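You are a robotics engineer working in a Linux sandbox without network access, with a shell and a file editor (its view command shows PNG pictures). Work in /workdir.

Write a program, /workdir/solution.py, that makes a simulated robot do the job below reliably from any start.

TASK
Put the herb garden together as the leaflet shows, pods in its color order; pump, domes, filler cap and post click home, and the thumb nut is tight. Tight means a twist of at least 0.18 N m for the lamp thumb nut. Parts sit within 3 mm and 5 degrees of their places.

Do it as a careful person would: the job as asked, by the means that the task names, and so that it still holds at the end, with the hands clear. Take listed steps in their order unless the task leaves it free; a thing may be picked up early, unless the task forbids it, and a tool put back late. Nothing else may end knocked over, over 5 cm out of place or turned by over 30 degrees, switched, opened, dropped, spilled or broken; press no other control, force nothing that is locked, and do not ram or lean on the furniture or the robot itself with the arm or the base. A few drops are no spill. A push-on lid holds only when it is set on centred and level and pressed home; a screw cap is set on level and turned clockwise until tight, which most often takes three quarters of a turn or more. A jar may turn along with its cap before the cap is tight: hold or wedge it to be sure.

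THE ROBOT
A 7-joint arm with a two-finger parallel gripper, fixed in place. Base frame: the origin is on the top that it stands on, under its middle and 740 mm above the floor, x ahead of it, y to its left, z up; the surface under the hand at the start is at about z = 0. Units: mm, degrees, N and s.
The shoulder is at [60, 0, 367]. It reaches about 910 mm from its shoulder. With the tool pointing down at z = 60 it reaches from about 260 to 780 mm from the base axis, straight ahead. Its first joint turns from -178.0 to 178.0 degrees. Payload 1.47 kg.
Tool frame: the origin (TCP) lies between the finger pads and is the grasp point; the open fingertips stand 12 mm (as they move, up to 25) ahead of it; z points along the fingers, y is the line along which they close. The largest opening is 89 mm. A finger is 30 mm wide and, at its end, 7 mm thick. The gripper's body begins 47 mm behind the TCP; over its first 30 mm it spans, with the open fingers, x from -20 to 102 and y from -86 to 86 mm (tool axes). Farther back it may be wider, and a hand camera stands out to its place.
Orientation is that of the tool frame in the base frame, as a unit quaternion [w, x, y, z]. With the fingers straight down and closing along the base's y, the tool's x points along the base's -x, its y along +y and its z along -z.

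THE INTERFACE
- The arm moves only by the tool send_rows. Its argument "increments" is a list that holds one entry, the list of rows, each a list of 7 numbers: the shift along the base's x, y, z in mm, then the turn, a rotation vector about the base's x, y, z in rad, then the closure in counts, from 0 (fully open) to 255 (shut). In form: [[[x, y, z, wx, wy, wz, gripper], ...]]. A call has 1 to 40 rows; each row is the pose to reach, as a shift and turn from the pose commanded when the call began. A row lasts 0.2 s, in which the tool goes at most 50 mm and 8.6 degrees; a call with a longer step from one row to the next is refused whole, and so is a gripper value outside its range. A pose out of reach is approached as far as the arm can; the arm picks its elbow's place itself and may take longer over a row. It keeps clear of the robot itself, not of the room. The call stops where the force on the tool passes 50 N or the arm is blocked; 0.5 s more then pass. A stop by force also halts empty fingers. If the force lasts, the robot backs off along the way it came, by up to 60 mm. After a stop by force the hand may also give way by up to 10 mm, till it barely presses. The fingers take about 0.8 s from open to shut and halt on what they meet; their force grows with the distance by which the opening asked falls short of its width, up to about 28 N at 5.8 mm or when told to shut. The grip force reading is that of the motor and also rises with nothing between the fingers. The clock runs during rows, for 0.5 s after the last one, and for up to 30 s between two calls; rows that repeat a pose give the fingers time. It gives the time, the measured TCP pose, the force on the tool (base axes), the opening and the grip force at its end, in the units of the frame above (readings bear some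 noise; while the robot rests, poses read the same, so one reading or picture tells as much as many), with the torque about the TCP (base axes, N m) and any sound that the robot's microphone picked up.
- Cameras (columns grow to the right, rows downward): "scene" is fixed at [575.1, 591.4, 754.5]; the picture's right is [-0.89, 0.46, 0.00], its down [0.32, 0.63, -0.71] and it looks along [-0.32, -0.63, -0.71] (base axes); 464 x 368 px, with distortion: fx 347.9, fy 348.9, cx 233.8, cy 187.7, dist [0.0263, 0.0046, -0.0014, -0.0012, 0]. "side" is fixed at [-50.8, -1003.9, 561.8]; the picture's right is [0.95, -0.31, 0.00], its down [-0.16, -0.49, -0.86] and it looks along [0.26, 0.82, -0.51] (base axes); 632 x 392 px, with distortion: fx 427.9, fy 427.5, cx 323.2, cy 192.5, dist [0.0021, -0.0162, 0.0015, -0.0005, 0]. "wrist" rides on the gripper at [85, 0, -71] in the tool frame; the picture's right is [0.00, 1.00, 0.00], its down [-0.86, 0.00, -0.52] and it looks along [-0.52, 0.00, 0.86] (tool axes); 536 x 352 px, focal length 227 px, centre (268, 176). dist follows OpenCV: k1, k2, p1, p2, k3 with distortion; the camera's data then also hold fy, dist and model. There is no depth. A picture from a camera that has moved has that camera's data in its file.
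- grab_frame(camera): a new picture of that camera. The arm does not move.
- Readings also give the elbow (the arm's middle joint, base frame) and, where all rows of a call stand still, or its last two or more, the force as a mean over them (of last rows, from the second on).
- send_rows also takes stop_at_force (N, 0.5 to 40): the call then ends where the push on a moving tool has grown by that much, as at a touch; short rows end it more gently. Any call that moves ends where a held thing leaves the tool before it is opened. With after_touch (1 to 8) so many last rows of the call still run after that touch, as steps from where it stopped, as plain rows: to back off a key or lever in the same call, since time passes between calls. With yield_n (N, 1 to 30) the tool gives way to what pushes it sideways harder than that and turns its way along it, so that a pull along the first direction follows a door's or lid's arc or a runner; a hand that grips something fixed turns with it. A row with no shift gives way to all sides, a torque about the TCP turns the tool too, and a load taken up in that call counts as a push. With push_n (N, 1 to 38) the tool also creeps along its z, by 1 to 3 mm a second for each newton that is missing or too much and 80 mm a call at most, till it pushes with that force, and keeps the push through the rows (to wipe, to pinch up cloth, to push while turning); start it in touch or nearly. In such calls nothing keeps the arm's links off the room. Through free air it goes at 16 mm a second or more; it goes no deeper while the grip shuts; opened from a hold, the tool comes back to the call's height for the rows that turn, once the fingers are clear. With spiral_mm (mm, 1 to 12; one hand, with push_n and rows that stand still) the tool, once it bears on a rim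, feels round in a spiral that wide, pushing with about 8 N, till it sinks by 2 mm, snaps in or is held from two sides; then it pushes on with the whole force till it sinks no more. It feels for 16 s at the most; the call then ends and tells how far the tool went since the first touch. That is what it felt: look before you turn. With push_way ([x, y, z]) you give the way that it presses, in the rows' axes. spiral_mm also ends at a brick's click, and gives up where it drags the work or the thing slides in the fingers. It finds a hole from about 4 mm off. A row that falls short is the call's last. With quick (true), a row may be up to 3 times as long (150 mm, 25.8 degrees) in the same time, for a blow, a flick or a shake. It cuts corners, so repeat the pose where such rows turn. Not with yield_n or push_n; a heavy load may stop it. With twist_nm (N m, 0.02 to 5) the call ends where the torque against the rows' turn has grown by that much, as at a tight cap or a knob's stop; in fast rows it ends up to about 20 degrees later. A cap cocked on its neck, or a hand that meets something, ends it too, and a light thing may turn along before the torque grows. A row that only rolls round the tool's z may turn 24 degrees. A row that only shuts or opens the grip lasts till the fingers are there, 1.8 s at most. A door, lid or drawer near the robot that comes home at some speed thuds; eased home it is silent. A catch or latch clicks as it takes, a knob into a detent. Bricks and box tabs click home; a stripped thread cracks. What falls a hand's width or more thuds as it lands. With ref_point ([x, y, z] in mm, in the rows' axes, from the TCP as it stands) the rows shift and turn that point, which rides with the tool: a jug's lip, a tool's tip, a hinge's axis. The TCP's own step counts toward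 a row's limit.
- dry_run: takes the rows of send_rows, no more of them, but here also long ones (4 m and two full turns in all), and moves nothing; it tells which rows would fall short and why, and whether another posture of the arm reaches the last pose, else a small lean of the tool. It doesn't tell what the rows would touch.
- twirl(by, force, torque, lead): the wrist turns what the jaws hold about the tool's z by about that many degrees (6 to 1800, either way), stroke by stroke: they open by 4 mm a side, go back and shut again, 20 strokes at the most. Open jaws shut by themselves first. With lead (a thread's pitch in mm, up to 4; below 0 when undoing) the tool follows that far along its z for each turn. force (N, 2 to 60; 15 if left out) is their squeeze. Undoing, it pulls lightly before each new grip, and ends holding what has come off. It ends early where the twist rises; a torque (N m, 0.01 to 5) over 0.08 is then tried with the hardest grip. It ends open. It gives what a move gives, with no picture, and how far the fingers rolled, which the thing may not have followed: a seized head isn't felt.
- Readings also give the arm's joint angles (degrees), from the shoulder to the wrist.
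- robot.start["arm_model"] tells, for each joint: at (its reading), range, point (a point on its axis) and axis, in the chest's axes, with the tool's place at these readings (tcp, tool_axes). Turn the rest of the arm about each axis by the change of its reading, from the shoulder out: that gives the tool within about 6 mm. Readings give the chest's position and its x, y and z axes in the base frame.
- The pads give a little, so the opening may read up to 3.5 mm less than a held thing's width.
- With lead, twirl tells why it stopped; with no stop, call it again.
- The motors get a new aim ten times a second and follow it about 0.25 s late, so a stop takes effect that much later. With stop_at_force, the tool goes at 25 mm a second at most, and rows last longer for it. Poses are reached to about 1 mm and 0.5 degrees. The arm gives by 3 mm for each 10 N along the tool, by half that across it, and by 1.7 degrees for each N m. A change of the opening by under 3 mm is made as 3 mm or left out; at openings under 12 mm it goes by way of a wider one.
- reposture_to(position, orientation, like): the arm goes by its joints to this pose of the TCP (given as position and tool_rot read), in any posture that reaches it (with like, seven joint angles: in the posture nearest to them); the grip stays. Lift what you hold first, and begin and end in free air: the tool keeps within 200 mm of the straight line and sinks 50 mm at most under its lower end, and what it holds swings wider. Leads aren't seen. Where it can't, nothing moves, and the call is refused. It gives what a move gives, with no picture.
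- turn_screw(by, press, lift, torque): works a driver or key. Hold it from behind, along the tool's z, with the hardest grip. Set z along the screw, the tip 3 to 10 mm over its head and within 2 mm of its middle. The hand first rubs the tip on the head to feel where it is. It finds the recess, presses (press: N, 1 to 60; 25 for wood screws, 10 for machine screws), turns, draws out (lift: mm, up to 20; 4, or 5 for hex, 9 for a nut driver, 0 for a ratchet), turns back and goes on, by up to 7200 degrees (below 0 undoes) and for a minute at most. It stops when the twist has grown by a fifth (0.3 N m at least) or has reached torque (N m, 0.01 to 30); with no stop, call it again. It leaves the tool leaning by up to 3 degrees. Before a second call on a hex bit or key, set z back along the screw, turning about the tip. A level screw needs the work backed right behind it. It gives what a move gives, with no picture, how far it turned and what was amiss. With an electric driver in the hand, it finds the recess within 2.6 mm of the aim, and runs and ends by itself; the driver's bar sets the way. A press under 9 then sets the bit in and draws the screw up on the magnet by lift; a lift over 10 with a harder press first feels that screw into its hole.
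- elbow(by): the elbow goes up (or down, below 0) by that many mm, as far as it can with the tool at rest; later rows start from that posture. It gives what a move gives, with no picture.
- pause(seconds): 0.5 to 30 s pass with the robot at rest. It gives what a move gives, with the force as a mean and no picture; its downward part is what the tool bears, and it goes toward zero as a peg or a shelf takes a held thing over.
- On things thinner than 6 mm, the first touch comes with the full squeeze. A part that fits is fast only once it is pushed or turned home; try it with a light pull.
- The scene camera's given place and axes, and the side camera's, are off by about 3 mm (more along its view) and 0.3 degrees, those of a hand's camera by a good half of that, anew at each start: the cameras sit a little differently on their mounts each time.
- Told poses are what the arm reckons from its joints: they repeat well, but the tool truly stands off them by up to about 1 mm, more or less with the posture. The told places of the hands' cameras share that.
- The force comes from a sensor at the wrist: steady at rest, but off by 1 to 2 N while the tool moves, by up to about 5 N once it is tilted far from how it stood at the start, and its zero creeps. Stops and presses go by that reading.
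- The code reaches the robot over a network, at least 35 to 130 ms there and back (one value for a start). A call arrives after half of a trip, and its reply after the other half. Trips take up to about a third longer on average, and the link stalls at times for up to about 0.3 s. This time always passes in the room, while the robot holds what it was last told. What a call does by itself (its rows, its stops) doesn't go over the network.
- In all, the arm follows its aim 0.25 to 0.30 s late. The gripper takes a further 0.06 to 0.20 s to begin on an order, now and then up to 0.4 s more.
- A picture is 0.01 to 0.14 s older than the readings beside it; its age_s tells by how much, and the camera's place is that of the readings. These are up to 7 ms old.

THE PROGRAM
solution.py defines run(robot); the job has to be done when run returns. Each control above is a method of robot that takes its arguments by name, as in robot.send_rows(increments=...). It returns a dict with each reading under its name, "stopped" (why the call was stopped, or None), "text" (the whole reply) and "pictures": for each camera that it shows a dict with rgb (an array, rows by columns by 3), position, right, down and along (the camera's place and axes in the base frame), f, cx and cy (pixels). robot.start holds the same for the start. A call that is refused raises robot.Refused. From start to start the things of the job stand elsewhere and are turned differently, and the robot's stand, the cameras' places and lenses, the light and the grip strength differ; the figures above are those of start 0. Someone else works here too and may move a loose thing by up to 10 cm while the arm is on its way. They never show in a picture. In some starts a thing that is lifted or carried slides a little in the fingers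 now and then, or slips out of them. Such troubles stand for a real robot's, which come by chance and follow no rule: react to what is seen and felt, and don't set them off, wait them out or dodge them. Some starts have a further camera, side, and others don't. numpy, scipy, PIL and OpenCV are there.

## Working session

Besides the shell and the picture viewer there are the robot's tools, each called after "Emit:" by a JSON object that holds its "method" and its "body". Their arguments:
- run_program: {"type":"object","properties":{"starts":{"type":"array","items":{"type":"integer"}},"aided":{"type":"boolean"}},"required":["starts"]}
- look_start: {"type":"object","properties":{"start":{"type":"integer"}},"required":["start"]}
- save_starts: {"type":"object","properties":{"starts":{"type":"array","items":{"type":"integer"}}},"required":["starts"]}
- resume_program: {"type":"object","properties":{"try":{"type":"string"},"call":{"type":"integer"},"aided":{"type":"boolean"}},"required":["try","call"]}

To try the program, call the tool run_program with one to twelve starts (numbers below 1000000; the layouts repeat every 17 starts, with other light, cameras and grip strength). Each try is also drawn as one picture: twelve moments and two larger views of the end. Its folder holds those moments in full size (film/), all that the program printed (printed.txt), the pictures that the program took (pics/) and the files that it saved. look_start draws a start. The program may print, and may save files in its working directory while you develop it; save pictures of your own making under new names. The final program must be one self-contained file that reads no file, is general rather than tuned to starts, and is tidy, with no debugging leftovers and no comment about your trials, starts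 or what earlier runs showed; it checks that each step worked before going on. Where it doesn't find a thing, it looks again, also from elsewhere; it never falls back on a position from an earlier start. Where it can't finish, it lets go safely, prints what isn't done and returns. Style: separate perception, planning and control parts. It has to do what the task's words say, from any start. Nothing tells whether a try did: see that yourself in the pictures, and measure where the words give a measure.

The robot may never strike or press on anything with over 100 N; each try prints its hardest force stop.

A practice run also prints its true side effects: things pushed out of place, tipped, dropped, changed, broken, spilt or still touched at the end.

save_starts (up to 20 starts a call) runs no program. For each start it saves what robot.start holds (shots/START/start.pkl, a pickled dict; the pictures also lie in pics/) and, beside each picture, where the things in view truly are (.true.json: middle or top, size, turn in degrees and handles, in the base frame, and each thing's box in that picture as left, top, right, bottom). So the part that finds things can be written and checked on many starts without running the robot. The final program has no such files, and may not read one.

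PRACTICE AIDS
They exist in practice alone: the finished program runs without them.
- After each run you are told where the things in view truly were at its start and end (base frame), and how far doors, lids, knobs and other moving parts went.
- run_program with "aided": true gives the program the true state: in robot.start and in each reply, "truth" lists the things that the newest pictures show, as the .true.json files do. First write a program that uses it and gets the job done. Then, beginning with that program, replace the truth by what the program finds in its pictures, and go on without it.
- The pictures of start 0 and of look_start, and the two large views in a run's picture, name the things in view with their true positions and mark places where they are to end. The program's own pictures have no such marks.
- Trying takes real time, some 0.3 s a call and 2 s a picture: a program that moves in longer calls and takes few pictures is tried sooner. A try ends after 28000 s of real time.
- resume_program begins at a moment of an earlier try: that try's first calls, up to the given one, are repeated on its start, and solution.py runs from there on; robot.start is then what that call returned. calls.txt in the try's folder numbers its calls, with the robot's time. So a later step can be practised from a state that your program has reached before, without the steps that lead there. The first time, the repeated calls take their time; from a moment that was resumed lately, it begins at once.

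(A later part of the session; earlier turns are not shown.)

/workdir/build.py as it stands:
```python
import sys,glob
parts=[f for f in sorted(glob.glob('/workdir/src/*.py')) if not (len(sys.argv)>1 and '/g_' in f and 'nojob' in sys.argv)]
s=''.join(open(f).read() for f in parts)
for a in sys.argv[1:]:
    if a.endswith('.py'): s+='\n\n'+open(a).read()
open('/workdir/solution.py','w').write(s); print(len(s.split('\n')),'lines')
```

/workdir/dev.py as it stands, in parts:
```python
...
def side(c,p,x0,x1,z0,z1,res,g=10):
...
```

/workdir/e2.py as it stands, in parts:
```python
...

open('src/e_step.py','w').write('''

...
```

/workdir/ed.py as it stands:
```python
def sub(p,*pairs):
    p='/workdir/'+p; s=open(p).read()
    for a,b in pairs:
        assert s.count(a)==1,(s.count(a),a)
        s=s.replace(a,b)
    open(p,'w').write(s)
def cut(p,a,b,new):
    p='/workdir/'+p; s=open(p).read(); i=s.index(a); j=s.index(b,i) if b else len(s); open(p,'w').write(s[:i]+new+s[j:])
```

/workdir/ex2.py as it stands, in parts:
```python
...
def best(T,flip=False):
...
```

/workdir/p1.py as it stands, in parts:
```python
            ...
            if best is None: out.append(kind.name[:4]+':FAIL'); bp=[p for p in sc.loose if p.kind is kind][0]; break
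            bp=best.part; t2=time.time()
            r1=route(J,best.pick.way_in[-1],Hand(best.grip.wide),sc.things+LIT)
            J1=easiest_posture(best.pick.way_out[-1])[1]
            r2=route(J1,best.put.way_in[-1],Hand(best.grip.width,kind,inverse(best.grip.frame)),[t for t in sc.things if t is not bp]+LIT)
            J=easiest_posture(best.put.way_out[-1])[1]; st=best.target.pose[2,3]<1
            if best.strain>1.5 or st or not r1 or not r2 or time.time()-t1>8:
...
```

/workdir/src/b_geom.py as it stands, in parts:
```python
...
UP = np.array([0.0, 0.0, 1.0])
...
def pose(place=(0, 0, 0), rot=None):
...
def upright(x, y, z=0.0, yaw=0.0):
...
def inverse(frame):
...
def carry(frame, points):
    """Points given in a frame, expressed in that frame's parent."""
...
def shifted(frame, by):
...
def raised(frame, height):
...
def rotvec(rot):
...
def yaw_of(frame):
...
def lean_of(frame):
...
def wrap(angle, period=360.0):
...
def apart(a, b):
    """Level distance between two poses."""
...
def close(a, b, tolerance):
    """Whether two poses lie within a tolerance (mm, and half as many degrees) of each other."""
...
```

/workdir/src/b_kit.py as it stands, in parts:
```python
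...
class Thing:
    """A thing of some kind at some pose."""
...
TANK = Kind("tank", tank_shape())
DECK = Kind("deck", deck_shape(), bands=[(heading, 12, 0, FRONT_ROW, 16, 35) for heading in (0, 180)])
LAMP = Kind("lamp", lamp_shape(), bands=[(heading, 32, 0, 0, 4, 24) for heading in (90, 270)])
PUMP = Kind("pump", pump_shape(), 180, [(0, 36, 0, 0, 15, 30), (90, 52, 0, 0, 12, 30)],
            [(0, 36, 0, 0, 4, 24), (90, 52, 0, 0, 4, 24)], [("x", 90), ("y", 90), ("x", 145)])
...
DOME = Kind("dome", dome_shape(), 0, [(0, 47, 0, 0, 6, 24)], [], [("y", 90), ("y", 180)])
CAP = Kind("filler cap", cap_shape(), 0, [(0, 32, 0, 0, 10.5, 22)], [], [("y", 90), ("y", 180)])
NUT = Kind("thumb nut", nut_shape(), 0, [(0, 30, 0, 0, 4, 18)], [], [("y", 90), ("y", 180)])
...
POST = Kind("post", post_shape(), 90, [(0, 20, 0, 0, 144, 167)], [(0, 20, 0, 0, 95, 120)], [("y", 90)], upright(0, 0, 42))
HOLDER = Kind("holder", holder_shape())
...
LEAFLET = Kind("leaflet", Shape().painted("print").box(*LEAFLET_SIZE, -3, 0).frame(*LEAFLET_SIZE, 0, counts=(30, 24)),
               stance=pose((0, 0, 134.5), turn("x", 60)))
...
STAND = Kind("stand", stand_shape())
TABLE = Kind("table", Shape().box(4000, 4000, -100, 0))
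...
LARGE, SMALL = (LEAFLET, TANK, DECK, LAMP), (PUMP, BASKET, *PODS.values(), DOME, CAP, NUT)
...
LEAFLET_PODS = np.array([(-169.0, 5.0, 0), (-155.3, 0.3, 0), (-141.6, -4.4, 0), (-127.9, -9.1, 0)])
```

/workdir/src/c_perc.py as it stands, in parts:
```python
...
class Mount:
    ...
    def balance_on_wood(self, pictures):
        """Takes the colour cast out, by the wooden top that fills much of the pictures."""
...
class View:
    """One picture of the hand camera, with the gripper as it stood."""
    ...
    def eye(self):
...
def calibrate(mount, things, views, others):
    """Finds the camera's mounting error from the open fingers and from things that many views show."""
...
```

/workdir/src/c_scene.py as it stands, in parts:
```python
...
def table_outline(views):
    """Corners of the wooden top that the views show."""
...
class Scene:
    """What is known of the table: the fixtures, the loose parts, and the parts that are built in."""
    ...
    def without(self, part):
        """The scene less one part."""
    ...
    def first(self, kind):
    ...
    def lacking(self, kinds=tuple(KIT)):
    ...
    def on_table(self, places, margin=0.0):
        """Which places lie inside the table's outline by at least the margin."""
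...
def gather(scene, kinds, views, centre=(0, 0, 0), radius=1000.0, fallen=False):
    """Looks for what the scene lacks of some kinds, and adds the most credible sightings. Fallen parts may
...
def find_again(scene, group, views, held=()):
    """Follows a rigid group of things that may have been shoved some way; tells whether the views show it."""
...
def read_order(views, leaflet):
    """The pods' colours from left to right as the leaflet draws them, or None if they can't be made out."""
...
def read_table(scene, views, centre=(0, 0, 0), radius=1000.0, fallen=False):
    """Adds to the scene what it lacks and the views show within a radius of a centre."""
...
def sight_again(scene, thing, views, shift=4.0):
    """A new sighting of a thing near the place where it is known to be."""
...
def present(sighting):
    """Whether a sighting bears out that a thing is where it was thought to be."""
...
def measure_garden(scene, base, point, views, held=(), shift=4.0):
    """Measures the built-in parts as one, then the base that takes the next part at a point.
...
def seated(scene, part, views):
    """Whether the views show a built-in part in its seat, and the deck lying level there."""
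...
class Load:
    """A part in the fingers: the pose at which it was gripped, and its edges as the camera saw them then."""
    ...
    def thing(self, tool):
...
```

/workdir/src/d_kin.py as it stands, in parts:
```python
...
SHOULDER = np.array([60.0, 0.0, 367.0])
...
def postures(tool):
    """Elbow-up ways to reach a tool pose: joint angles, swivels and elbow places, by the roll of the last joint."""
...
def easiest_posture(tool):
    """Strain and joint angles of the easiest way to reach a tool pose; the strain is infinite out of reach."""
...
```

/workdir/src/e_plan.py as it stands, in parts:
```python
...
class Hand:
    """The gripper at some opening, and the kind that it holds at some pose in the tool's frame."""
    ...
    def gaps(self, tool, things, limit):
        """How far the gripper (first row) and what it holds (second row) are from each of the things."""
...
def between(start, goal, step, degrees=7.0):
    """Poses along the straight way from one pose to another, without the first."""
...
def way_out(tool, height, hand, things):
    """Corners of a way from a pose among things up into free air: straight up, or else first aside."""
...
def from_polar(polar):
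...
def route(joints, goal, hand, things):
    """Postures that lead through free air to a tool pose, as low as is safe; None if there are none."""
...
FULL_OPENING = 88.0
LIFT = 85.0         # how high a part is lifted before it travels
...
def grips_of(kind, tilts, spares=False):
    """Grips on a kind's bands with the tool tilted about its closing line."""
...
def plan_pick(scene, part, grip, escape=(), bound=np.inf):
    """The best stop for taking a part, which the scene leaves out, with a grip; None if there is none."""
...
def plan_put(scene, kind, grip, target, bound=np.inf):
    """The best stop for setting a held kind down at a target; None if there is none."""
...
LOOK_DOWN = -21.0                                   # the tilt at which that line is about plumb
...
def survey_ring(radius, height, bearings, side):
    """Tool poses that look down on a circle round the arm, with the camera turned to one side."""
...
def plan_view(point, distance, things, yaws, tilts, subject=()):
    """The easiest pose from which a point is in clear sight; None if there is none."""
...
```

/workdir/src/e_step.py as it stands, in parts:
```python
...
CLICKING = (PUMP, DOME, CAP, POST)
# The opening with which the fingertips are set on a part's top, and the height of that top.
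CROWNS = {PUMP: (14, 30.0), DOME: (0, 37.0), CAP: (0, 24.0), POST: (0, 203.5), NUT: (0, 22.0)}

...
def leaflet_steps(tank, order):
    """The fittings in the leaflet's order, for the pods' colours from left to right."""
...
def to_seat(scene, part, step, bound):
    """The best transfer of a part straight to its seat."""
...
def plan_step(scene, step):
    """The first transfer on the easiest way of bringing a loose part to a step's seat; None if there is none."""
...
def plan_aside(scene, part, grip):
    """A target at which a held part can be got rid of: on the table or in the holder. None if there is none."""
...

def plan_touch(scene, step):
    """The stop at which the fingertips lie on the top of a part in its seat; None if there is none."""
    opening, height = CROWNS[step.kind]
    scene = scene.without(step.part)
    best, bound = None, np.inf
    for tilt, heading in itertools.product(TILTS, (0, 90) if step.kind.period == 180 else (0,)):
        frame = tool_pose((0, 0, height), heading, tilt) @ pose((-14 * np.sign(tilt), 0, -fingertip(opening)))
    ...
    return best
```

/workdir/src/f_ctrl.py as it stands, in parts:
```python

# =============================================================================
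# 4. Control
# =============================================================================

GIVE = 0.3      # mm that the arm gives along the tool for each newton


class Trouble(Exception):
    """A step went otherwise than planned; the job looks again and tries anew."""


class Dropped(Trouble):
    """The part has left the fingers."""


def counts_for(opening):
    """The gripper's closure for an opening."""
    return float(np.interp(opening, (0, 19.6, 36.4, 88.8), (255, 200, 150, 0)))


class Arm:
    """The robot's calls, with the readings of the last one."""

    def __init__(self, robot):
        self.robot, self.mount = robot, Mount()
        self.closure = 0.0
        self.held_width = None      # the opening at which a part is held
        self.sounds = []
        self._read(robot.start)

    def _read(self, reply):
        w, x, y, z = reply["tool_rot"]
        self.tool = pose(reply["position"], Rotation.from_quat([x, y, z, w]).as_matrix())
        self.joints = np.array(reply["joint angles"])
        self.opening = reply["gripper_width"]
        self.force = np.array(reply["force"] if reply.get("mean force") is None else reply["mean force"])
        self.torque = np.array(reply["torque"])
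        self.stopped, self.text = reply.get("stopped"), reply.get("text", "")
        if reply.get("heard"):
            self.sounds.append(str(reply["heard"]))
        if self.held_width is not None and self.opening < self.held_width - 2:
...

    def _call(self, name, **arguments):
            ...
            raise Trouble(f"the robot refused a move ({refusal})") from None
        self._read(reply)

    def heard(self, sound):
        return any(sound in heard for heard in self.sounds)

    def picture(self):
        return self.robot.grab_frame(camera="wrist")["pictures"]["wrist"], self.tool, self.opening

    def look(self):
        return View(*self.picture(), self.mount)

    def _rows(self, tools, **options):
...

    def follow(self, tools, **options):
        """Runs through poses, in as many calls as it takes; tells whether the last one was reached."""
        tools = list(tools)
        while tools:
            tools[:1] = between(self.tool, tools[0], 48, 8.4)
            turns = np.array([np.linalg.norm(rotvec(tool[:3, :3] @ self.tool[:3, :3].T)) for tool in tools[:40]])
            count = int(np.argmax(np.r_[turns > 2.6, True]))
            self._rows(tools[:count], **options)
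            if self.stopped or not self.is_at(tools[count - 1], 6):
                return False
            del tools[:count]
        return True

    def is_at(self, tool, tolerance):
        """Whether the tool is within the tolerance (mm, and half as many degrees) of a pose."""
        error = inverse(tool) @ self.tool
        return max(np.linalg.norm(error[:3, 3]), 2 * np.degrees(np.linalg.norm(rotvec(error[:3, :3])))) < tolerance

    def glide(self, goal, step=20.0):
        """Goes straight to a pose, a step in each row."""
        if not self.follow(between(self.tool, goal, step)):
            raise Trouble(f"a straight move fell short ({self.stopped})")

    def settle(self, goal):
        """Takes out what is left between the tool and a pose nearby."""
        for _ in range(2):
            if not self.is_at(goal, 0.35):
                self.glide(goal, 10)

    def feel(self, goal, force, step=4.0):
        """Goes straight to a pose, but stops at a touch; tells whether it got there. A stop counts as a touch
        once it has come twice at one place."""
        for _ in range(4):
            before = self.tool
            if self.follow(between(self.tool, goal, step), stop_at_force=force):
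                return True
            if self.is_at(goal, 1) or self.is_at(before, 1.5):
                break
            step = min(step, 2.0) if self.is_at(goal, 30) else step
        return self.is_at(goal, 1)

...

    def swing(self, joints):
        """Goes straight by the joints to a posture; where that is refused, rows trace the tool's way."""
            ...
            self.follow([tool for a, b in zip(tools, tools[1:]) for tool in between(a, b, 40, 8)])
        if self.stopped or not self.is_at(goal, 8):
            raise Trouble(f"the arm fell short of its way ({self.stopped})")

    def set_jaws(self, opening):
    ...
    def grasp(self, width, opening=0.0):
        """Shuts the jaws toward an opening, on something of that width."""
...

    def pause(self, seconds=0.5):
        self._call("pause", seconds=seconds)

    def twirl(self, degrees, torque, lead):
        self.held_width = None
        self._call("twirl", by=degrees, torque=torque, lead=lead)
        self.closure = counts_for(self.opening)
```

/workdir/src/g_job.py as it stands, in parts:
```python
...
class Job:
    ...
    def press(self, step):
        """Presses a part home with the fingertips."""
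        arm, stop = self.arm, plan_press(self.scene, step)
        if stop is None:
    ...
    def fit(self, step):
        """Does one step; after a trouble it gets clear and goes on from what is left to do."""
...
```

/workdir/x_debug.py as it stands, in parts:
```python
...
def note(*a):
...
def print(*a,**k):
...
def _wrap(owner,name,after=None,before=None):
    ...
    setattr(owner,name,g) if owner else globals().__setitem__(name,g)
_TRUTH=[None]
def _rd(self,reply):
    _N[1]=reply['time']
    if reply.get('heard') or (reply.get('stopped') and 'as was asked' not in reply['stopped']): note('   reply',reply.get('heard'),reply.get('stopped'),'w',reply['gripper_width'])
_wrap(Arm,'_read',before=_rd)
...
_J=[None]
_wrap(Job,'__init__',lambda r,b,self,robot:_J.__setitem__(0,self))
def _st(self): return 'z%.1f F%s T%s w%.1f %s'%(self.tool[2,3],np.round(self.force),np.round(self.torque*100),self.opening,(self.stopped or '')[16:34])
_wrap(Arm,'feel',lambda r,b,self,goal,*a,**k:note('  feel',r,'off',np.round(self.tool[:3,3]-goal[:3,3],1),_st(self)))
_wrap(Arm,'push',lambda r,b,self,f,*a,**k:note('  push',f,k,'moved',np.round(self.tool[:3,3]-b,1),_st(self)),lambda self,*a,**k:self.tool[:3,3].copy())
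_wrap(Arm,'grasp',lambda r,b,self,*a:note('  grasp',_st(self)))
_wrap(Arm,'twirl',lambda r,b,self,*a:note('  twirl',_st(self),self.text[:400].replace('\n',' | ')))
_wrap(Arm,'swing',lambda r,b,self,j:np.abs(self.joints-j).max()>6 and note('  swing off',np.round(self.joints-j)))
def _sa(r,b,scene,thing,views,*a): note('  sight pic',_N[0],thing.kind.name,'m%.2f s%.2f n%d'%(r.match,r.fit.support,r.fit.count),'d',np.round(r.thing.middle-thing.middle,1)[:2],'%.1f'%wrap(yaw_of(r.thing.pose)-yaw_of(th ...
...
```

```bash
cd /workdir; cat > e3.py <<'EOF'
from ed import *
sub('src/e_step.py',('DOME: (0, 37.0), CAP: (0, 24.0), POST: (0, 203.5)','DOME: (0, 38.0), CAP: (0, 24.0), POST: (0, 203.0)'))
sub('src/f_ctrl.py',('''GIVE = 0.3      # mm that the arm gives along the tool for each newton


''',''),
('''class Arm:
''','''def stiffness_at(tool):
    """About how hard (N for each mm) the arm presses down; it is much stiffer near its base."""
    return float(np.clip(3.3 * (420 / np.linalg.norm(tool[:2, 3] - SHOULDER[:2])) ** 2, 2.5, 25))


class Arm:
'''),
('''        self.force = np.array(reply["force"] if reply.get("mean force") is None else reply["mean force"])
        self.torque = np.array(reply["torque"])
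        self.stopped, self.text = reply.get("stopped"), reply.get("text", "")
''','''        self.force, self.stopped = np.array(reply["force"]), reply.get("stopped")
'''),
('''        self._read(reply)

    def heard(self, sound):
        return any(sound in heard for heard in self.sounds)
''','''        self._read(reply)
        return reply

    @property
    def clicked(self):
        return any("snap" in sound or "click" in sound for sound in self.sounds)

    def above(self, tool):
        return self.tool[2, 3] - tool[2, 3]
'''))
cut('src/f_ctrl.py','    def follow(','    def swing(','''    def follow(self, tools, **options):
        """Runs through poses, in as many calls as it takes; tells whether the last one was reached."""
        tools, misses = list(tools), 0
        while tools:
            tools[:1] = between(self.tool, tools[0], 48, 8.4)
            turns = np.array([np.linalg.norm(rotvec(tool[:3, :3] @ self.tool[:3, :3].T)) for tool in tools[:40]])
            count = int(np.argmax(np.r_[turns > 2.6, True]))
            self._rows(tools[:count], **options)
            missed = not close(self.tool, tools[count - 1], 6)
            misses += missed
            if self.stopped or misses > 1 or not close(self.tool, tools[count - 1], 20):
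                return False
            del tools[:count - missed]
        return True

    def glide(self, goal, step=20.0):
        """Goes straight to a pose, a step in each row."""
        if not self.follow(between(self.tool, goal, step)):
            raise Trouble(f"a straight move fell short ({self.stopped})")

    def settle(self, goal):
        """Takes out what is left between the tool and a pose nearby."""
        for _ in range(2):
            if not close(self.tool, goal, 0.35):
                self.glide(goal, 10)

    def feel(self, goal, force, step=4.0):
        """Goes straight to a pose, but stops at a touch; tells whether it got there. A stop counts as a touch
        once it has come twice at one place."""
        step = min(step, max(16 / stiffness_at(goal), 1.0))
        for _ in range(4):
            before = self.tool
            if self.follow(between(self.tool, goal, step), stop_at_force=force):
                return True
            if close(self.tool, goal, 1) or close(self.tool, before, 1.5):
                break
            step = min(step, 2.0) if close(self.tool, goal, 30) else step
        return close(self.tool, goal, 1)

    def shift(self, by, step=8.0):
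        """Moves by an offset, whatever the tool is bearing on."""
        self._rows(between(self.tool, shifted(self.tool, by), step))

    def lean_on(self, force, **options):
        """Keeps a light push straight down for a moment."""
        self._rows([self.tool] * 8, push_n=force, push_way=[0, 0, -1], **options)

    def feel_round(self, unladen):
        """Feels round in a spiral for the hole that the held part has just missed."""
        self.lean_on(9, spiral_mm=5)
        bearing = self.force[2] - unladen[2]
        if bearing > 3:
            self.shift((bearing - 1.5) / stiffness_at(self.tool) * UP)

    def bear_down(self, force, depth, unladen):
        """Presses straight down in small steps, giving way sideways, until it has reached a force or a depth or
        something clicks; then it takes the push off again."""
        start, asked = self.tool[:3, 3], np.zeros(3)
        for _ in range(24):
            push, moved = self.force - unladen, self.tool[:3, 3] - start
            if self.clicked or push[2] > force - 1.5 or moved[2] < -depth:
                break
            step = np.r_[0.1 * push[:2] - 0.5 * moved[:2], -min(7, force - push[2]) / stiffness_at(self.tool)]
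            self.shift(step)
            asked += step
            if self.stopped:
                return
        if asked.any():
            self.shift(self.tool[:3, 3] - start - asked)

''')
sub('src/f_ctrl.py',('not self.is_at(goal, 8)','not close(self.tool, goal, 8)'))
cut('src/f_ctrl.py','    def pause(',None,'''    def twirl(self, degrees, torque, lead):
        """Turns what is between the jaws along its thread; tells whether the twist has risen to the torque."""
        self.held_width = None
        self._call("twirl", by=degrees, torque=torque, lead=lead)
        self.closure = counts_for(self.opening)
        return "twist" in str(self.stopped)
''')
sub('src/f_ctrl.py',('        self._read(reply)\n        return reply\n','        self._read(reply)\n'))

open('src/g_job.py','w').write('''

# =============================================================================
# 5. The job
# =============================================================================

TOUCH = 5.0                 # N, the push that counts as a touch
FULL_PUSH = 40.0            # N, more than any part needs to click
PUSH_IN_GRIP = {DOME: 8.0, PUMP: 22.0, CAP: 22.0, POST: 22.0}   # N, what the grip passes on without sliding
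SOFT_GRIP = {DOME: 42.0}    # the opening asked for on parts that must not be squeezed hard
PROUD = 4.0                 # a part that stands higher than this above its seat sits badly
NUT_TWIST, NUT_LEAD = 0.27, 1.25
INSERTIONS = 2              # how often a part is offered to its seat in one grip

# Levels above which the hand travels: over anything at all, and over the small loose parts wherever they may be.
OVER_ALL, OVER_PARTS = Thing(TABLE, upright(0, 0, 268)), Thing(TABLE, upright(0, 0, 66))

INNER_RING = survey_ring(390, 450, np.linspace(-115, 85, 9), 90)
OUTER_RINGS = (survey_ring(600, 410, np.linspace(-100, 100, 11), -90),
               survey_ring(330, 420, np.linspace(-100, 100, 8), -90),
               survey_ring(560, 410, np.linspace(-110, 110, 11), 90))


class Job:
    """The arm, what it knows of the table, and what it holds."""

    def __init__(self, robot):
        self.arm, self.scene, self.load, self.steps = Arm(robot), None, None, []
        self.aim = None         # the tool pose that the hand last made for
        self.lost_at = None     # where to look first for a part that has gone missing

    def attempt(self, name, action, tries):
        """Does an action, and after each trouble anew; tells whether it came through."""
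        for _ in range(tries):
            self.aim = None
            try:
                action()
                return True
            except Trouble as trouble:
                print(f"{name}: {trouble}")
                if self.aim is not None and not isinstance(trouble, Dropped):
                    self.scene.shunned.append(self.aim)
        return False

    # ---- Getting about ----

    @property
    def hand(self):
        return Hand(self.load.grip.width, self.load.kind, self.load.in_hand) if self.load else Hand(self.arm.opening)

    def travel(self, goal, level=OVER_PARTS):
        things = self.scene.things if self.scene else [Thing(STAND, np.eye(4))]
        stations = route(self.arm.joints, goal, self.hand, [*things, level])
        if stations is None:
            raise Trouble("there is no free way")
        for joints in stations:
            self.arm.swing(joints)

    def approach(self, stop):
        """Travels to where the way in to a stop begins."""
        self.aim = stop.tool
        self.travel(stop.way_in[-1])

    def leave(self, corners, planned_start):
        """Follows a way out that was planned from a pose close to the tool's."""
        error = inverse(planned_start) @ self.arm.tool
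        tools = [tool @ error for tool in (planned_start, *corners)]
        if not self.arm.follow([tool for a, b in zip(tools, tools[1:]) for tool in between(a, b, 14, 4)]):
            raise Trouble(f"the way out was blocked ({self.arm.stopped})")

    def get_clear(self):
        """Brings the hand from wherever it is into free air."""
        arm = self.arm
        if self.hand.gaps(arm.tool, [*self.scene.things, OVER_PARTS], 10).min() < 6:
            if not self.load:
                arm.set_jaws(min(arm.opening + 8, FULL_OPENING))
            arm.shift(8 * UP)
            corners = way_out(arm.tool, LIFT, self.hand, self.scene.things) or [raised(arm.tool, LIFT)]
            self.leave(corners, arm.tool)

    def rise_to(self, height):
        """Goes straight up to a height, or as far as the arm can."""
        if self.arm.tool[2, 3] < height:
            self.arm.follow(between(self.arm.tool, raised(self.arm.tool, height - self.arm.tool[2, 3]), 30))

    # ---- Looking ----

    def tour(self, ring):
        """Pictures from those poses of a ring that can be reached over the table, beginning at its nearer end."""
        scene, pictures = self.scene, []
        if scene:
            ring = [tool for tool in ring if scene.on_table(tool[None, :3, 3], 110)[0]]
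        blind = not scene or scene.lacking([LEAFLET, TANK, HOLDER])
        self.arm.set_jaws(FULL_OPENING)
        for tool in ring[::-1] if ring and apart(ring[-1], self.arm.tool) < apart(ring[0], self.arm.tool) else ring:
            try:
                self.rise_to(320 if blind else 150)
                self.travel(tool, OVER_ALL if blind else OVER_PARTS)
                pictures.append(self.arm.picture())
            except Trouble as trouble:
                print(f"a view is left out: {trouble}")
        return pictures

    def views_from(self, ring):
        return [View(*picture, self.arm.mount) for picture in self.tour(ring)]

    def views_at(self, point, distance, count, tilts=(LOOK_DOWN, 0, -35), subject=()):
        """Views of a point from up to so many different sides."""
        views, yaws = [], list(range(0, 360, 30))
        self.arm.set_jaws(FULL_OPENING)
        while len(views) < count:
            tool = plan_view(point, distance, [*self.scene.things, OVER_PARTS], yaws, tilts, subject)
            if tool is None:
                break
            yaws = [yaw for yaw in yaws if abs(wrap(yaw - yaw_of(tool) - 180)) > 70]
            try:
                self.travel(tool)
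                views.append(self.arm.look())
            except Trouble as trouble:
                print(f"a view is left out: {trouble}")
                self.get_clear()
        return views

    def survey(self):
        """Finds the table, the kit and the leaflet, and reads the pods' order."""
        self.scene, mount = None, self.arm.mount
        pictures = self.tour(INNER_RING)
        if not pictures:
            raise Trouble("the arm cannot look over the table")
        mount.balance_on_wood([picture for picture, _, _ in pictures])
        views = [View(*picture, mount) for picture in pictures]
        outline = table_outline(views)
        if outline is None:
            raise Trouble("the table cannot be made out")
        scene = self.scene = Scene(outline)
        for ring in OUTER_RINGS:
            views += self.views_from(ring)
            gather(scene, LARGE, views)
            calibrate(mount, [thing for thing in scene.things if thing.kind in (TANK, DECK, LAMP)], views, scene.blinds)
            read_table(scene, views)
            if not scene.lacking():
                break
        if scene.lacking([TANK, LEAFLET]):
            raise Trouble("the tank or the leaflet cannot be found")
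        leaflet = scene.first(LEAFLET)
        order = read_order(views, leaflet)
        if order is None:
            panel = carry(leaflet.pose, LEAFLET_PODS.mean(axis=0))
            order = read_order(self.views_at(panel, 200, 3, (20, 0, 35, LOOK_DOWN), [leaflet]), leaflet)
        if order is None:
            raise Trouble("the pods' order cannot be read from the leaflet")
        self.steps = leaflet_steps(scene.first(TANK), order)

    def forget(self, part):
        self.scene.loose.remove(part)
        self.lost_at = part.middle

    def look_for(self, kind):
        """Looks for a part that the scene lacks: where it was lost, then over the whole table."""
        scene, centre, views = self.scene, self.lost_at, []
        self.lost_at = None
        for distance in (270, 400) if centre is not None else ():
            if scene.lacking([kind]):
                views += self.views_at(np.r_[centre[:2], 30], distance, 2)
                read_table(scene, views, centre, distance, fallen=True)
        for ring in (INNER_RING, *OUTER_RINGS):
            if scene.lacking([kind]):
                views = views[-12:] + self.views_from(ring)
                read_table(scene, views, fallen=True)

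    # ---- Taking a part ----

    def measure(self, part):
        """Measures a loose part from where the hand is; gives how far that has moved it."""
        sighting, before = sight_again(self.scene, part, [self.arm.look()]), part.middle
        if not present(sighting):
            raise Trouble("the part is not where it was")
        part.pose = sighting.thing.pose
        return np.linalg.norm(part.middle - before)

    def take(self, transfer, by_feel=False):
        """Takes a part as planned and lifts it. If that fails, the part is looked for anew."""
        arm, part, grip, stop = self.arm, transfer.part, transfer.grip, transfer.pick
        unplace = inverse(part.pose)
        arm.set_jaws(grip.wide)
        self.approach(stop)
        try:
            doubtful = not by_feel and (self.measure(part) > 3 or len(stop.way_in) > 1)
            for corner in stop.way_in[::-1]:
                arm.glide(part.pose @ unplace @ corner, 10)
            if doubtful:
                self.measure(part)
                arm.glide(part.pose @ unplace @ stop.way_in[0], 10)
            if not arm.feel(part.pose @ unplace @ stop.tool, TOUCH):
                raise Trouble("the fingers met something on their way to the part")
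            arm.settle(part.pose @ unplace @ stop.tool)
            arm.grasp(grip.width, SOFT_GRIP.get(part.kind, 0.0))
        finally:
            self.forget(part)
        self.load, self.lost_at = Load(Thing(part.kind, part.pose @ stop.spin), grip, arm.look(), self.scene.blinds), None
        self.leave(stop.way_out, stop.tool)

    def fetch(self, step):
        """Gets a part for a step into the hand, in a grip with which it can be fitted."""
        if self.lost_at is not None or not any(part.kind is step.kind for part in self.scene.loose):
            self.look_for(step.kind)
        for _ in range(4):
            transfer = plan_step(self.scene, step)
            if transfer is None:
                for part in [part for part in self.scene.loose if part.kind is step.kind]:
                    self.forget(part)
                raise Trouble("no part for it can be found and reached")
            self.take(transfer)
            if transfer.target.is_seat:
                return
            self.set_down(transfer.target)
        raise Trouble("the part cannot be got into the right grip")

    # ---- Setting a part down ----

    def hover(self, target):
        """Carries the part over a target and sees how it sits in the fingers; gives the stop there and the view."""
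        stop = plan_put(self.scene, self.load.kind, self.load.grip, target)
        if stop is None:
            self.load.attempts = INSERTIONS
            raise Trouble("the part cannot be set down in this grip")
        self.approach(stop)
        view = self.arm.look()
        self.load.follow(view)
        return stop, view

    def let_go(self):
        self.arm.set_jaws(self.load.grip.loose)
        self.load = None

    def set_down(self, target):
        """Sets the part down at a target that is not its seat, and gives it as it stands there."""
        arm, part = self.arm, Thing(self.load.kind, target.pose)
        stop, _ = self.hover(target)
        goal = target.pose @ stop.spin @ inverse(self.load.in_hand)
        arm.glide(raised(goal, target.hover), 14)
        arm.feel(raised(goal, 20), TOUCH)
        arm.feel(raised(goal, -8), 3, 2)
        self.let_go()
        self.scene.loose.append(part)
        self.leave(stop.way_out, stop.tool)
        return part

    def put_aside(self):
        """Sets the part down wherever there is room; how it has come to rest will be looked at anew."""
        target = plan_aside(self.scene, self.load.thing(self.arm.tool), self.load.grip)
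        if target is None:
            raise Trouble("there is no room to set the part down")
        self.forget(self.set_down(target))

    # ---- Fitting a part ----

    def lower(self, step, goal):
        """Lowers the part toward its seat until it touches; gives how far it stands above the seat then."""
        arm = self.arm
        if arm.feel(raised(goal, step.entry + 4), TOUCH):
            arm.settle(raised(goal, step.entry + 4))
            arm.feel(raised(goal, -3), TOUCH, 3)
        return arm.above(goal)

    def lay_in(self, step, goal):
        """Lays the deck in the tank; while its lip meets the rim, it is tried a little to each side."""
        for offset in ((0, 0), (0, -1.5), (0, 1.5), (-1.5, 0), (1.5, 0), (0, -3), (0, 3)):
            if self.lower(step, shifted(goal, step.target.pose[:3, :2] @ offset)) < step.rim:
                return
            self.arm.shift(10 * UP)
        raise Trouble("the deck does not go into the tank")

    def push_in(self, step, goal):
        """Brings the part into its hole and down to its seat, as firmly as the grip allows."""
        arm, unladen = self.arm, self.arm.force
        if self.lower(step, goal) > step.rim and not arm.clicked:
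            arm.feel_round(unladen)
        if 6 < arm.above(goal) < step.rim and not arm.clicked:
            arm.feel(raised(arm.tool, -arm.above(goal)), 2 * TOUCH, 3)
        if arm.above(goal) < step.rim and (step.kind in CLICKING or arm.above(goal) > 1.5):
            arm.bear_down(PUSH_IN_GRIP.get(step.kind, 2 * TOUCH), arm.above(goal) + 1.5, unladen)
        step.fast = step.kind in CLICKING and arm.clicked
        if arm.above(goal) > min(step.rim + 1, 8) and not step.fast:
            raise Trouble(f"the part stops {arm.above(goal):.0f} mm above its seat")

    def insert(self, step):
        """Carries the part over its seat, measures both, and lets it go in the seat."""
        arm, scene, load = self.arm, self.scene, self.load
        load.attempts += 1
        stop, view = self.hover(step.target)
        if not measure_garden(scene, step.base.part, step.target.pose[:3, 3], [view], [load.thing(arm.tool)], 2.0):
            self.rise_to(arm.tool[2, 3] + 150)
            find_again(scene, scene.built, [arm.look()], [load.thing(arm.tool)])
            raise Trouble("the garden is not where it was")
        goal = step.target.pose @ stop.spin @ inverse(load.in_hand)
        arm.glide(raised(goal, step.hover), 10)
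        arm.sounds.clear()
        if step.kind is NUT:
            self.lower(step, goal)
            arm.lean_on(4)
            self.load = None
            self.build_in(step)
            self.turn_nut(step)
        else:
            (self.lay_in if step.kind is DECK else self.push_in)(step, goal)
            self.let_go()
            self.build_in(step)
        self.leave(stop.way_out, stop.tool)

    def build_in(self, step):
        step.part = Thing(step.kind, step.target.pose)
        self.scene.built.append(step.part)

    def unseat(self, step):
        """Notes that a step's part is not in its seat after all."""
        self.scene.built.remove(step.part)
        self.lost_at, step.part, step.proud, step.fast = step.part.middle, None, None, False

    def check(self, step):
        """Makes sure by pictures, from other sides too if need be, that the part is in its seat."""
        if not (seated(self.scene, step.part, [self.arm.look()])
                or seated(self.scene, step.part, self.views_at(step.part.middle, 240, 2))):
            step.proud = PROUD / 2
            raise Trouble("the part is not seen in its seat")

    def retrieve(self, step):
        """Takes a part that sits badly off its seat again."""
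        part = Thing(step.kind, raised(step.target.pose, step.proud))
        self.unseat(step)
        transfer = to_seat(self.scene, part, step, np.inf)
        if transfer:
            self.scene.loose.append(part)
            self.take(transfer, by_feel=True)
            self.load.attempts = INSERTIONS

    # ---- Making a part fast ----

    def touch_top(self, step, force=0.0):
        """Sets the fingertips on a part in its seat and, unless it sits badly, presses with a force.
        Gives how far the part stands above its seat at the end."""
        arm, stop = self.arm, plan_touch(self.scene, step)
        if stop is None:
            raise Trouble("the part's top cannot be reached")
        self.approach(stop)
        arm.set_jaws(CROWNS[step.kind][0])
        arm.glide(raised(stop.tool, 22), 10)
        unladen = arm.force
        arm.sounds.clear()
        missing = arm.feel(raised(stop.tool, -5), TOUCH, 3)
        if force and not missing and arm.above(stop.tool) < PROUD:
            arm.bear_down(force, PROUD + 2, unladen)
        height = arm.above(stop.tool)
        step.fast = step.fast or (step.kind in CLICKING and arm.clicked)
        if missing:
            self.unseat(step)
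        self.leave(stop.way_in, stop.tool)
        if missing:
            raise Trouble("the part is not in its seat")
        return height

    def press(self, step):
        """Presses a part home: it has to click, or else bear the full push right down in its seat."""
        height = self.touch_top(step, FULL_PUSH)
        if not step.fast and height > 0:
            step.proud = height
            raise Trouble(f"the part does not click and stands {height:.1f} mm above its seat")

    def turn_nut(self, step):
        """Turns the nut between the jaws until it is tight or the arm has wound itself up, and lets it go."""
        arm, posture = self.arm, self.arm.joints
        for _ in range(4):
            step.fast = arm.twirl(720, NUT_TWIST, NUT_LEAD)
            if arm.stopped or arm.opening < 25 or np.abs(arm.joints - posture)[:6].max() > 30:
                break
        arm.set_jaws(50)

    def tighten(self, step):
        """Goes on with the nut until it is tight and all the way down; one that has jammed higher up comes off."""
        arm, grip = self.arm, min(grips_of(NUT, (0,)), key=lambda grip: grip.drawback)
        for _ in range(4):
            height = self.touch_top(step)
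            if step.fast and height < 2.5:
                return
            stop = plan_pick(self.scene.without(step.part), Thing(NUT, raised(step.target.pose, max(height, 0))), grip)
            if stop is None:
                break
            arm.set_jaws(grip.wide)
            self.approach(stop)
            if not arm.feel(stop.tool, TOUCH):
                break
            if step.fast:
                arm.twirl(-1080, 2 * NUT_TWIST, -NUT_LEAD)
                arm.set_jaws(grip.wide)
                step.proud = step.entry
                raise Trouble("the nut has jammed on its way down")
            self.turn_nut(step)
            self.leave(stop.way_in, stop.tool)
        raise Trouble("the nut is not tight yet")

    # ---- A step as a whole ----

    def advance(self, step):
        """Does what is left of a step, from whatever state a trouble has left."""
        if self.load and self.arm.held_width is None:
            fallen, self.load = self.load.thing(self.arm.tool), None
            self.lost_at = fallen.middle
            if apart(fallen.pose, step.target.pose) < 20:
                self.build_in(step)
        self.get_clear()
        if step.proud is not None:
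            self.retrieve(step)
        if self.load and self.load.attempts >= INSERTIONS:
            self.put_aside()
            find_again(self.scene, self.scene.built, self.views_at(self.scene.built[0].middle, 380, 2))
        if step.part is None:
            if not self.load:
                self.fetch(step)
            self.insert(step)
        if step.kind is NUT:
            self.tighten(step)
        elif not step.fast:
            self.check(step)
            if step.kind in CLICKING:
                self.press(step)
        step.done = True

    def stand_down(self):
        """Sets down what the hand holds and brings the hand clear."""
        if self.arm.held_width is None:
            self.load = None
        self.get_clear()
        if self.load:
            self.put_aside()


def run(robot):
    job = Job(robot)
    if not job.attempt("survey", job.survey, 3):
        print("Not done: nothing is put together.")
        return
    for step in job.steps:
        if not job.attempt(step.name, functools.partial(job.advance, step), 12):
            job.attempt("standing down", job.stand_down, 3)
            print("Not done: " + ", ".join(step.name for step in job.steps if not step.done) + ".")
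            return
    print("The herb garden is put together.")
''')
s=open('x_debug.py').read()
s=s.replace("def _st(self): return 'z%.1f F%s T%s w%.1f %s'%(self.tool[2,3],np.round(self.force),np.round(self.torque*100),self.opening,(self.stopped or '')[16:34])","def _st(self): return 'z%.1f F%s w%.1f %s'%(self.tool[2,3],np.round(self.force),self.opening,(self.stopped or '')[16:34])")
s=s.replace("_wrap(Arm,'push',","_wrap(Arm,'lean_on',").replace("self.text[:400].replace('\\n',' | ')","np.round(self.joints),_LAST[0].get('fingers rolled'),_LAST[0].get('torque')")
s=s.replace("    _N[1]=reply['time']\n","    _N[1]=reply['time']; _LAST[0]=reply; _FS.append(np.round(reply['force']).astype(int).tolist())\n").replace("_TRUTH=[None]\n","_TRUTH=[None]; _LAST=[None]; _FS=[]\n")
s+='''_wrap(Arm,'bear_down',lambda r,b,self,f,*a:note('  bear',f,'k%.1f'%stiffness_at(self.tool),'moved',np.round(self.tool[:3,3]-b,1),str(_FS).replace(' ','')),lambda self,*a:(_FS.clear(),self.tool[:3,3].copy())[1])
_wrap(None,'find_again',lambda r,b,sc,g,*a:note('  find_again',g[0].kind.name,r,np.round(g[0].middle-b,1)),lambda sc,g,*a:g[0].middle)
def _ga(r,b,sc,kinds,views,c=None,rad=None,fallen=False):
    for s in sorted(r,key=lambda s:-s.score)[:3] if fallen else (): note('   cand pic',_N[0],s.thing.kind.name,'m%.2f s%.2f'%(s.match,s.fit.support),np.round(s.thing.middle),'lean %d'%lean_of(s.thing.pose),s.thing in sc.loose)
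_wrap(None,'gather',_ga)
_wrap(Job,'touch_top',lambda r,b,self,step,*a:note('  top %.1f'%r,step.fast))
class _Robot:
    def __init__(s,r): s.r=r
    def __getattr__(s,n):
        f=getattr(s.r,n)
        if n!='reposture_to': return f
        def g(**k):
            try: return f(**k)
            except s.r.Refused as e: note('   refused',str(e)[:160],np.round(_J[0].arm.joints),np.round(k['like'])); raise
        return g
_run=run
def run(robot): _run(_Robot(robot))
'''
open('x_debug.py','w').write(s)
sub('p1.py',("best.put.way_in[-1]","put.way_in[-1]"),("best.put.way_out[-1]","put.way_out[-1]"),("bp=best.part; t2=time.time()","bp=best.part; t2=time.time(); put=plan_put(sc.without(bp),kind,best.grip,best.target)"),("plan_press","plan_touch"),("st=best.target.pose[2,3]<1","st=not best.target.is_seat"))
EOF
python3 e3.py && python3 build.py x_debug.py && python3 -c "import solution" && rm -f log.txt; nproc; ls sc; (for n in "0 1 2" "3 4 5" "6 7 8" "9 10 11" "12 13 14" "15 16"; do python3 p1.py $n & done; wait) 2>&1 | cut -c1-260
```

```text
2550 lines
2
0.pkl
1.pkl
10.pkl
11.pkl
12.pkl
13.pkl
14.pkl
15.pkl
16.pkl
2.pkl
3.pkl
4.pkl
5.pkl
6.pkl
7.pkl
8.pkl
9.pkl
9 90 bask:1.6/22 dome:0.6/12[4+4s]
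12 138 pump:1.5/0[7+0s] bask:1.2/12[10+0s] gree:1.3/12[8+1s] dome:1.1/12[26+2s] press-dome:0.9/12 dome:0.7/12[5+3s] dome:0.7/0 NOROUTE1[1+17s] gaug:none post:none thum(stage):0.6/12
6 152 pump:1.6/0[10+0s] bask:1.1/12[12+0s] bask:0.9/12[6+1s] gree:1.1/12[8+1s] dome:1.0/12[15+1s] press-dome:0.8/12 dome:0.7/12[6+2s] dome:0.7/12[4+4s] dome:0.8/12[4+3s] gaug:1.5/22[19+2s]
3 156 deck:1.3/12[12+1s] bask:1.1/12[14+1s] dome:1.0/12[20+1s] press-dome:0.7/12 dome:0.7/12[8+3s] gaug:1.5/22[18+2s] lamp:0.6/0[0+8s]
15 165 gree(stage):1.8/32[28+0s] dome:0.8/12[12+1s] press-dome:0.6/12 dome:0.7/0[2+7s] dome:0.8/0[2+18s] gaug:1.3/22[17+2s]
10 121 yell(stage):1.9/32[13+1s] dome:0.8/12[4+3s] dome:1.2/12[11+3s] lamp:1.7/0 thum(stage):1.1/12[7+0s]
13 100 pump:1.7/0[13+0s] deck:2.6/22[8+1s] dome:0.7/12[4+3s] gaug:none fill:1.3/22[8+2s] press-fill:0.8/12 post:none
14 95 bask:2.0/22 gree:1.7/22 dome:0.8/0 NOROUTE1[2+14s] dome:1.0/12[4+3s] gaug:none post:none
7 182 pump:1.9/0[12+0s] deck:2.3/22[14+0s] bask:1.0/12[8+1s] bask:0.9/12[11+2s] dome:0.9/12[17+1s] press-dome:0.7/12 dome:0.9/12[7+2s] press-dome:0.6/12 dome:0.7/12[5+4s] gaug:1.4/22[21+2s] lamp:1.9/12[6+8s]
16 180 pump:2.4/12[20+1s] deck:2.6/22[21+0s] bask:2.0/12 gree:1.0/12[7+1s] purp:0.9/12[6+2s] dome:0.9/12[13+1s] press-dome:0.7/12 dome:0.9/12[11+2s] press-dome:0.6/12 dome:0.7/12[6+4s] gaug:1.3/22[15+2s] lamp:1.9/12[4+5s]
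0 360 pump(stage):0.9/12[118+0s] pump:2.7/12[13+1s] press-pump:1.3/12 deck:2.1/22[11+1s] bask:1.6/22[26+1s] bask:1.4/12[15+1s] gree:1.6/22[12+2s] purp:1.4/12[9+2s] dome:1.3/22[34+1s] press-dome:0.8/22 dome:1.2/22[20+1s] press-dome:0.7/22 dome:1.0/12[7+2s] pres
11 157 pump(stage):0.8/12[62+0s] deck:none bask:0.9/12[7+1s] dome:0.8/12[7+1s] dome:0.8/0[5+2s] lamp:1.6/12 thum(stage):1.1/22
4 219 pump(stage):0.6/12[83+0s] pump:1.9/0[9+0s] deck:1.6/22[8+0s] bask:1.1/12[9+0s] gree:1.1/12[8+0s] red :1.9/12 dome:1.0/12[15+1s] press-dome:0.8/12 dome:0.9/12[11+2s] press-dome:0.6/12 gaug:1.5/22[10+0s] lamp:1.8/12
8 69 pump:2.4/0[13+0s] bask:2.3/22 yell:2.1/22
1 53 deck:1.0/0[3+8s] bask:2.7/32 gree(stage):2.3/32
5 43 pump:2.0/0[4+3s] bask:1.6/22 purp:1.9/22 fill:1.7/22
2 39 pump(stage):2.3/32[10+0s] thum(stage):2.8/32
```

```bash
cd /workdir; sed -i 's/            r1=route(J,best.pick.way_in\[-1\],Hand(best.grip.wide),sc.things+LIT)/            r1=route(J,best.pick.way_in[-1],Hand(best.grip.wide),sc.things+LIT)\n            if not r1: print("NR",J,easiest_posture(best.pick.way_in[-1]),forward(J)[3][:3,3],best.pick.way_in[-1][:3,3],to_polar(forward(J)[3],J[6]),to_polar(best.pick.way_in[-1],easiest_posture(best.pick.way_in[-1])[1][6]),Hand(best.grip.wide).gaps(forward(J)[3],sc.things+LIT,25).min(),Hand(best.grip.wide).gaps(best.pick.way_in[-1],sc.things+LIT,25).min())/' p1.py; (python3 p1.py 12 & python3 p1.py 14; wait) | cut -c1-400
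```

```text
NR [-55.57 -12.64   6.54 152.82  12.43  49.43  33.  ] (np.float64(0.6302821383061301), array([-49.57,  18.99,  77.69, 162.6 , -55.73,  22.62,  51.  ])) [ 276.68 -211.86  195.75] [269.79 187.6   94.05] [-44.36 303.04 195.75  46.84   8.75   8.21] [ 41.8  281.43  94.05  11.8   -0.     0.  ] 25 7.867067796458919
14 25 bask:2.0/22 gree:1.7/22 dome:0.8/0 NOROUTE1 gaug:none post:none
NR [-50.41 -11.71  -1.88 152.55  13.56  46.39  48.  ] (np.float64(0.45710677403957245), array([-46.12,  20.55,  72.48, 159.28, -55.22,  24.05,  78.  ])) [ 277.42 -230.51  195.75] [293.1  187.01  94.05] [-46.67 316.87 195.75  63.55  10.74   5.35] [ 38.74 298.85  94.05  38.74  -0.     0.  ] 25 7.867067847642026
12 34 press-dome:0.9/12 dome:0.7/0 NOROUTE1 gaug:none post:none thum(stage):0.6/12
```

```bash
cd /workdir; python3 - <<'EOF'
from pd import *
T=from_polar(np.array([41.8,281.43,94.05,11.8,0,0])); J,S,E=postures(T)
for j,s,e in zip(J,S,E):
    if abs(s)<40: print(j.round(),round(s),e.round())
EOF
```

```text
[  39.   20.    3.  136.  177.  -24. -165.] 1 [174.  97. 624.]
[  37.   20.    6.  137.  175.  -24. -162.] 2 [176.  95. 624.]
[  35.   20.    9.  137.  172.  -24. -159.] 3 [178.  92. 624.]
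[  32.   20.   13.  137.  169.  -24. -156.] 4 [181.  90. 624.]
[  30.   21.   16.  137.  166.  -24. -153.] 5 [183.  87. 624.]
[  28.   21.   19.  137.  164.  -24. -150.] 7 [185.  84. 623.]
[  25.   21.   22.  137.  161.  -24. -147.] 8 [188.  82. 623.]
[  23.   21.   25.  138.  158.  -25. -144.] 9 [190.  79. 623.]
[  21.   22.   28.  138.  156.  -25. -141.] 10 [193.  76. 622.]
[  18.   22.   31.  138.  153.  -25. -138.] 11 [196.  73. 622.]
[  16.   22.   34.  139.  150.  -26. -135.] 12 [198.  70. 621.]
[  13.   23.   37.  139.  148.  -26. -132.] 14 [201.  66. 620.]
[  11.   24.   40.  139.  145.  -26. -129.] 15 [205.  63. 619.]
[   9.   24.   43.  140.  142.  -27. -126.] 16 [208.  59. 618.]
[   6.   25.   46.  140.  139.  -28. -123.] 18 [212.  55. 617.]
[   4.   26.   49.  141.  136.  -29. -120.] 19 [216.  51. 615.]
[   2.   27.   52.  141.  133.  -29. -117.] 21 [221.  46. 613.]
[  -1.   28.   55.  142.  130.  -30. -114.] 23 [226.  41. 611.]
[  -3.   30.   58.  142.  127.  -32. -111.] 25 [232.  36. 608.]
[  -5.   31.   60.  143.  124.  -33. -108.] 27 [238.  30. 604.]
[  -8.   33.   63.  144.  121.  -35. -105.] 29 [245.  23. 599.]
[ -10.   36.   66.  144.  118.  -37. -102.] 32 [254.  15. 592.]
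[-12.  39.  69. 145. 114. -40. -99.] 36 [264.   6. 584.]
[139.  38. -81. 160.  74.  40. -39.] -38 [-49. 163. 591.]
[137.  31. -80. 161.  69.  33. -36.] -31 [-22. 146. 613.]
[136.  26. -79. 161.  64.  28. -33.] -25 [ -2. 132. 627.]
[134.  22. -78. 162.  60.  25. -30.] -21 [ 14. 121. 635.]
[133.  19. -78. 163.  55.  22. -27.] -18 [ 26. 111. 641.]
[132.  16. -77. 163.  51.  20. -24.] -16 [ 37. 103. 645.]
[131.  14. -77. 164.  47.  19. -21.] -13 [ 46.  95. 649.]
[129.  12. -77. 164.  42.  17. -18.] -12 [ 54.  88. 651.]
[128.  10. -76. 165.  38.  16. -15.] -10 [ 60.  82. 653.]
[127.   9. -76. 165.  34.  15. -12.] -8 [ 67.  76. 655.]
[126.   7. -76. 166.  30.  14.  -9.] -7 [ 72.  70. 656.]
[124.   6. -75. 166.  26.  14.  -6.] -6 [ 77.  65. 657.]
[122.   5. -74. 166.  21.  13.  -3.] -5 [ 82.  60. 658.]
[119.   4. -73. 166.  17.  13.   0.] -4 [ 86.  56. 658.]
[115.   3. -70. 167.  13.  13.   3.] -3 [ 91.  51. 659.]
[107.   2. -63. 167.   8.  12.   6.] -2 [ 95.  46. 659.]
[ 88.   1. -45. 167.   4.  12.   9.] -1 [ 99.  42. 659.]
[ 38.   1.   4. 167.  -0.  12.  12.] 0 [103.  38. 659.]
[ -8.   1.  49. 167.  -5.  12.  15.] 1 [107.  33. 659.]
[-25.   2.  64. 167.  -9.  12.  18.] 2 [111.  29. 659.]
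[-32.   3.  70. 167. -13.  13.  21.] 3 [115.  24. 659.]
[-36.   4.  73. 166. -18.  13.  24.] 4 [119.  19. 658.]
[-39.   5.  75. 166. -22.  13.  27.] 5 [123.  14. 658.]
[-41.   6.  75. 166. -26.  14.  30.] 6 [127.   9. 657.]
[-42.   8.  76. 166. -30.  15.  33.] 7 [132.   3. 656.]
[-44.   9.  76. 165. -35.  15.  36.] 9 [137.  -3. 655.]
[-45.  10.  76. 165. -39.  16.  39.] 10 [142. -10. 653.]
[-46.  12.  77. 164. -43.  17.  42.] 12 [148. -17. 651.]
[-47.  14.  77. 164. -47.  19.  45.] 14 [154. -26. 648.]
[-48.  16.  77. 163. -51.  20.  48.] 16 [160. -36. 645.]
[-50.  19.  78. 163. -56.  23.  51.] 19 [168. -47. 640.]
[-51.  22.  78. 162. -60.  25.  54.] 22 [176. -61. 634.]
[-52.  26.  79. 161. -65.  29.  57.] 26 [186. -79. 625.]
[-54.  32.  80. 161. -69.  34.  60.] 31 [ 197. -101.  611.]
[-56.  40.  81. 160. -75.  41.  63.] 39 [ 212. -131.  587.]
[  98.   42.  -71.  146. -111.  -43.  120.] -40 [ 80. 213. 573.]
[  96.   38.  -69.  145. -115.  -39.  123.] -35 [ 89. 200. 585.]
[  93.   35.  -66.  144. -118.  -37.  126.] -32 [ 97. 190. 593.]
[  91.   33.  -63.  144. -122.  -35.  129.] -29 [104. 180. 600.]
[  89.   31.  -60.  143. -125.  -33.  132.] -27 [110. 173. 604.]
[  86.   29.  -57.  142. -128.  -32.  135.] -25 [115. 166. 608.]
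[  84.   28.  -54.  142. -131.  -30.  138.] -23 [120. 159. 611.]
[  82.   27.  -51.  141. -134.  -29.  141.] -21 [124. 154. 614.]
[  79.   26.  -48.  141. -137.  -28.  144.] -19 [128. 149. 615.]
[  77.   25.  -46.  140. -139.  -28.  147.] -18 [132. 144. 617.]
[  75.   24.  -43.  140. -142.  -27.  150.] -16 [136. 140. 618.]
[  72.   24.  -40.  139. -145.  -26.  153.] -15 [139. 136. 620.]
[  70.   23.  -37.  139. -148.  -26.  156.] -13 [142. 133. 620.]
[  67.   22.  -34.  139. -151.  -25.  159.] -12 [145. 129. 621.]
[  65.   22.  -31.  138. -153.  -25.  162.] -11 [148. 126. 622.]
[  63.   22.  -28.  138. -156.  -25.  165.] -10 [151. 123. 622.]
```

```bash
cd /workdir; cat > x_dry.py <<'EOF'
def run(robot):
    arm=Arm(robot); f=open('log.txt','w',buffering=1); arm.glide(raised(arm.tool,60),30)
    first=True
    for b,tw in ((-16,138),(-16,0),(-16,-138),(-16,70),(40,12),(-60,100)):
        p=np.array([b,340,340,tw,0,0.]); arm.swing(easiest_posture(from_polar(p))[1]); print('b',b,'tw',tw,np.round(arm.joints),file=f)
        for r in (190,205,220,240,260,280,300):
            tools=between(arm.tool,from_polar(np.array([b,r,300,tw,0,0.])),25); 
            tools+=[from_polar(np.array([b,r,z,tw,0,0.])) for z in range(280,30,-20)]
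            back=arm.tool[:3,:3].T
            rows=[[*(t[:3,3]-arm.tool[:3,3]),*rotvec(t[:3,:3]@back),0] for t in tools]
            try:
                rep=robot.dry_run(increments=[np.array(rows).tolist()])
                if first: print({k:v for k,v in rep.items() if k!='pictures'},file=f); first=False
                print(' r',r,'n0',len(tools)-13,rep['text'][:330].replace('\n',' | '),file=f)
            except robot.Refused as e: print(' r',r,'refused',e,file=f)
EOF
python3 build.py x_dry.py
```

```text
2496 lines
```

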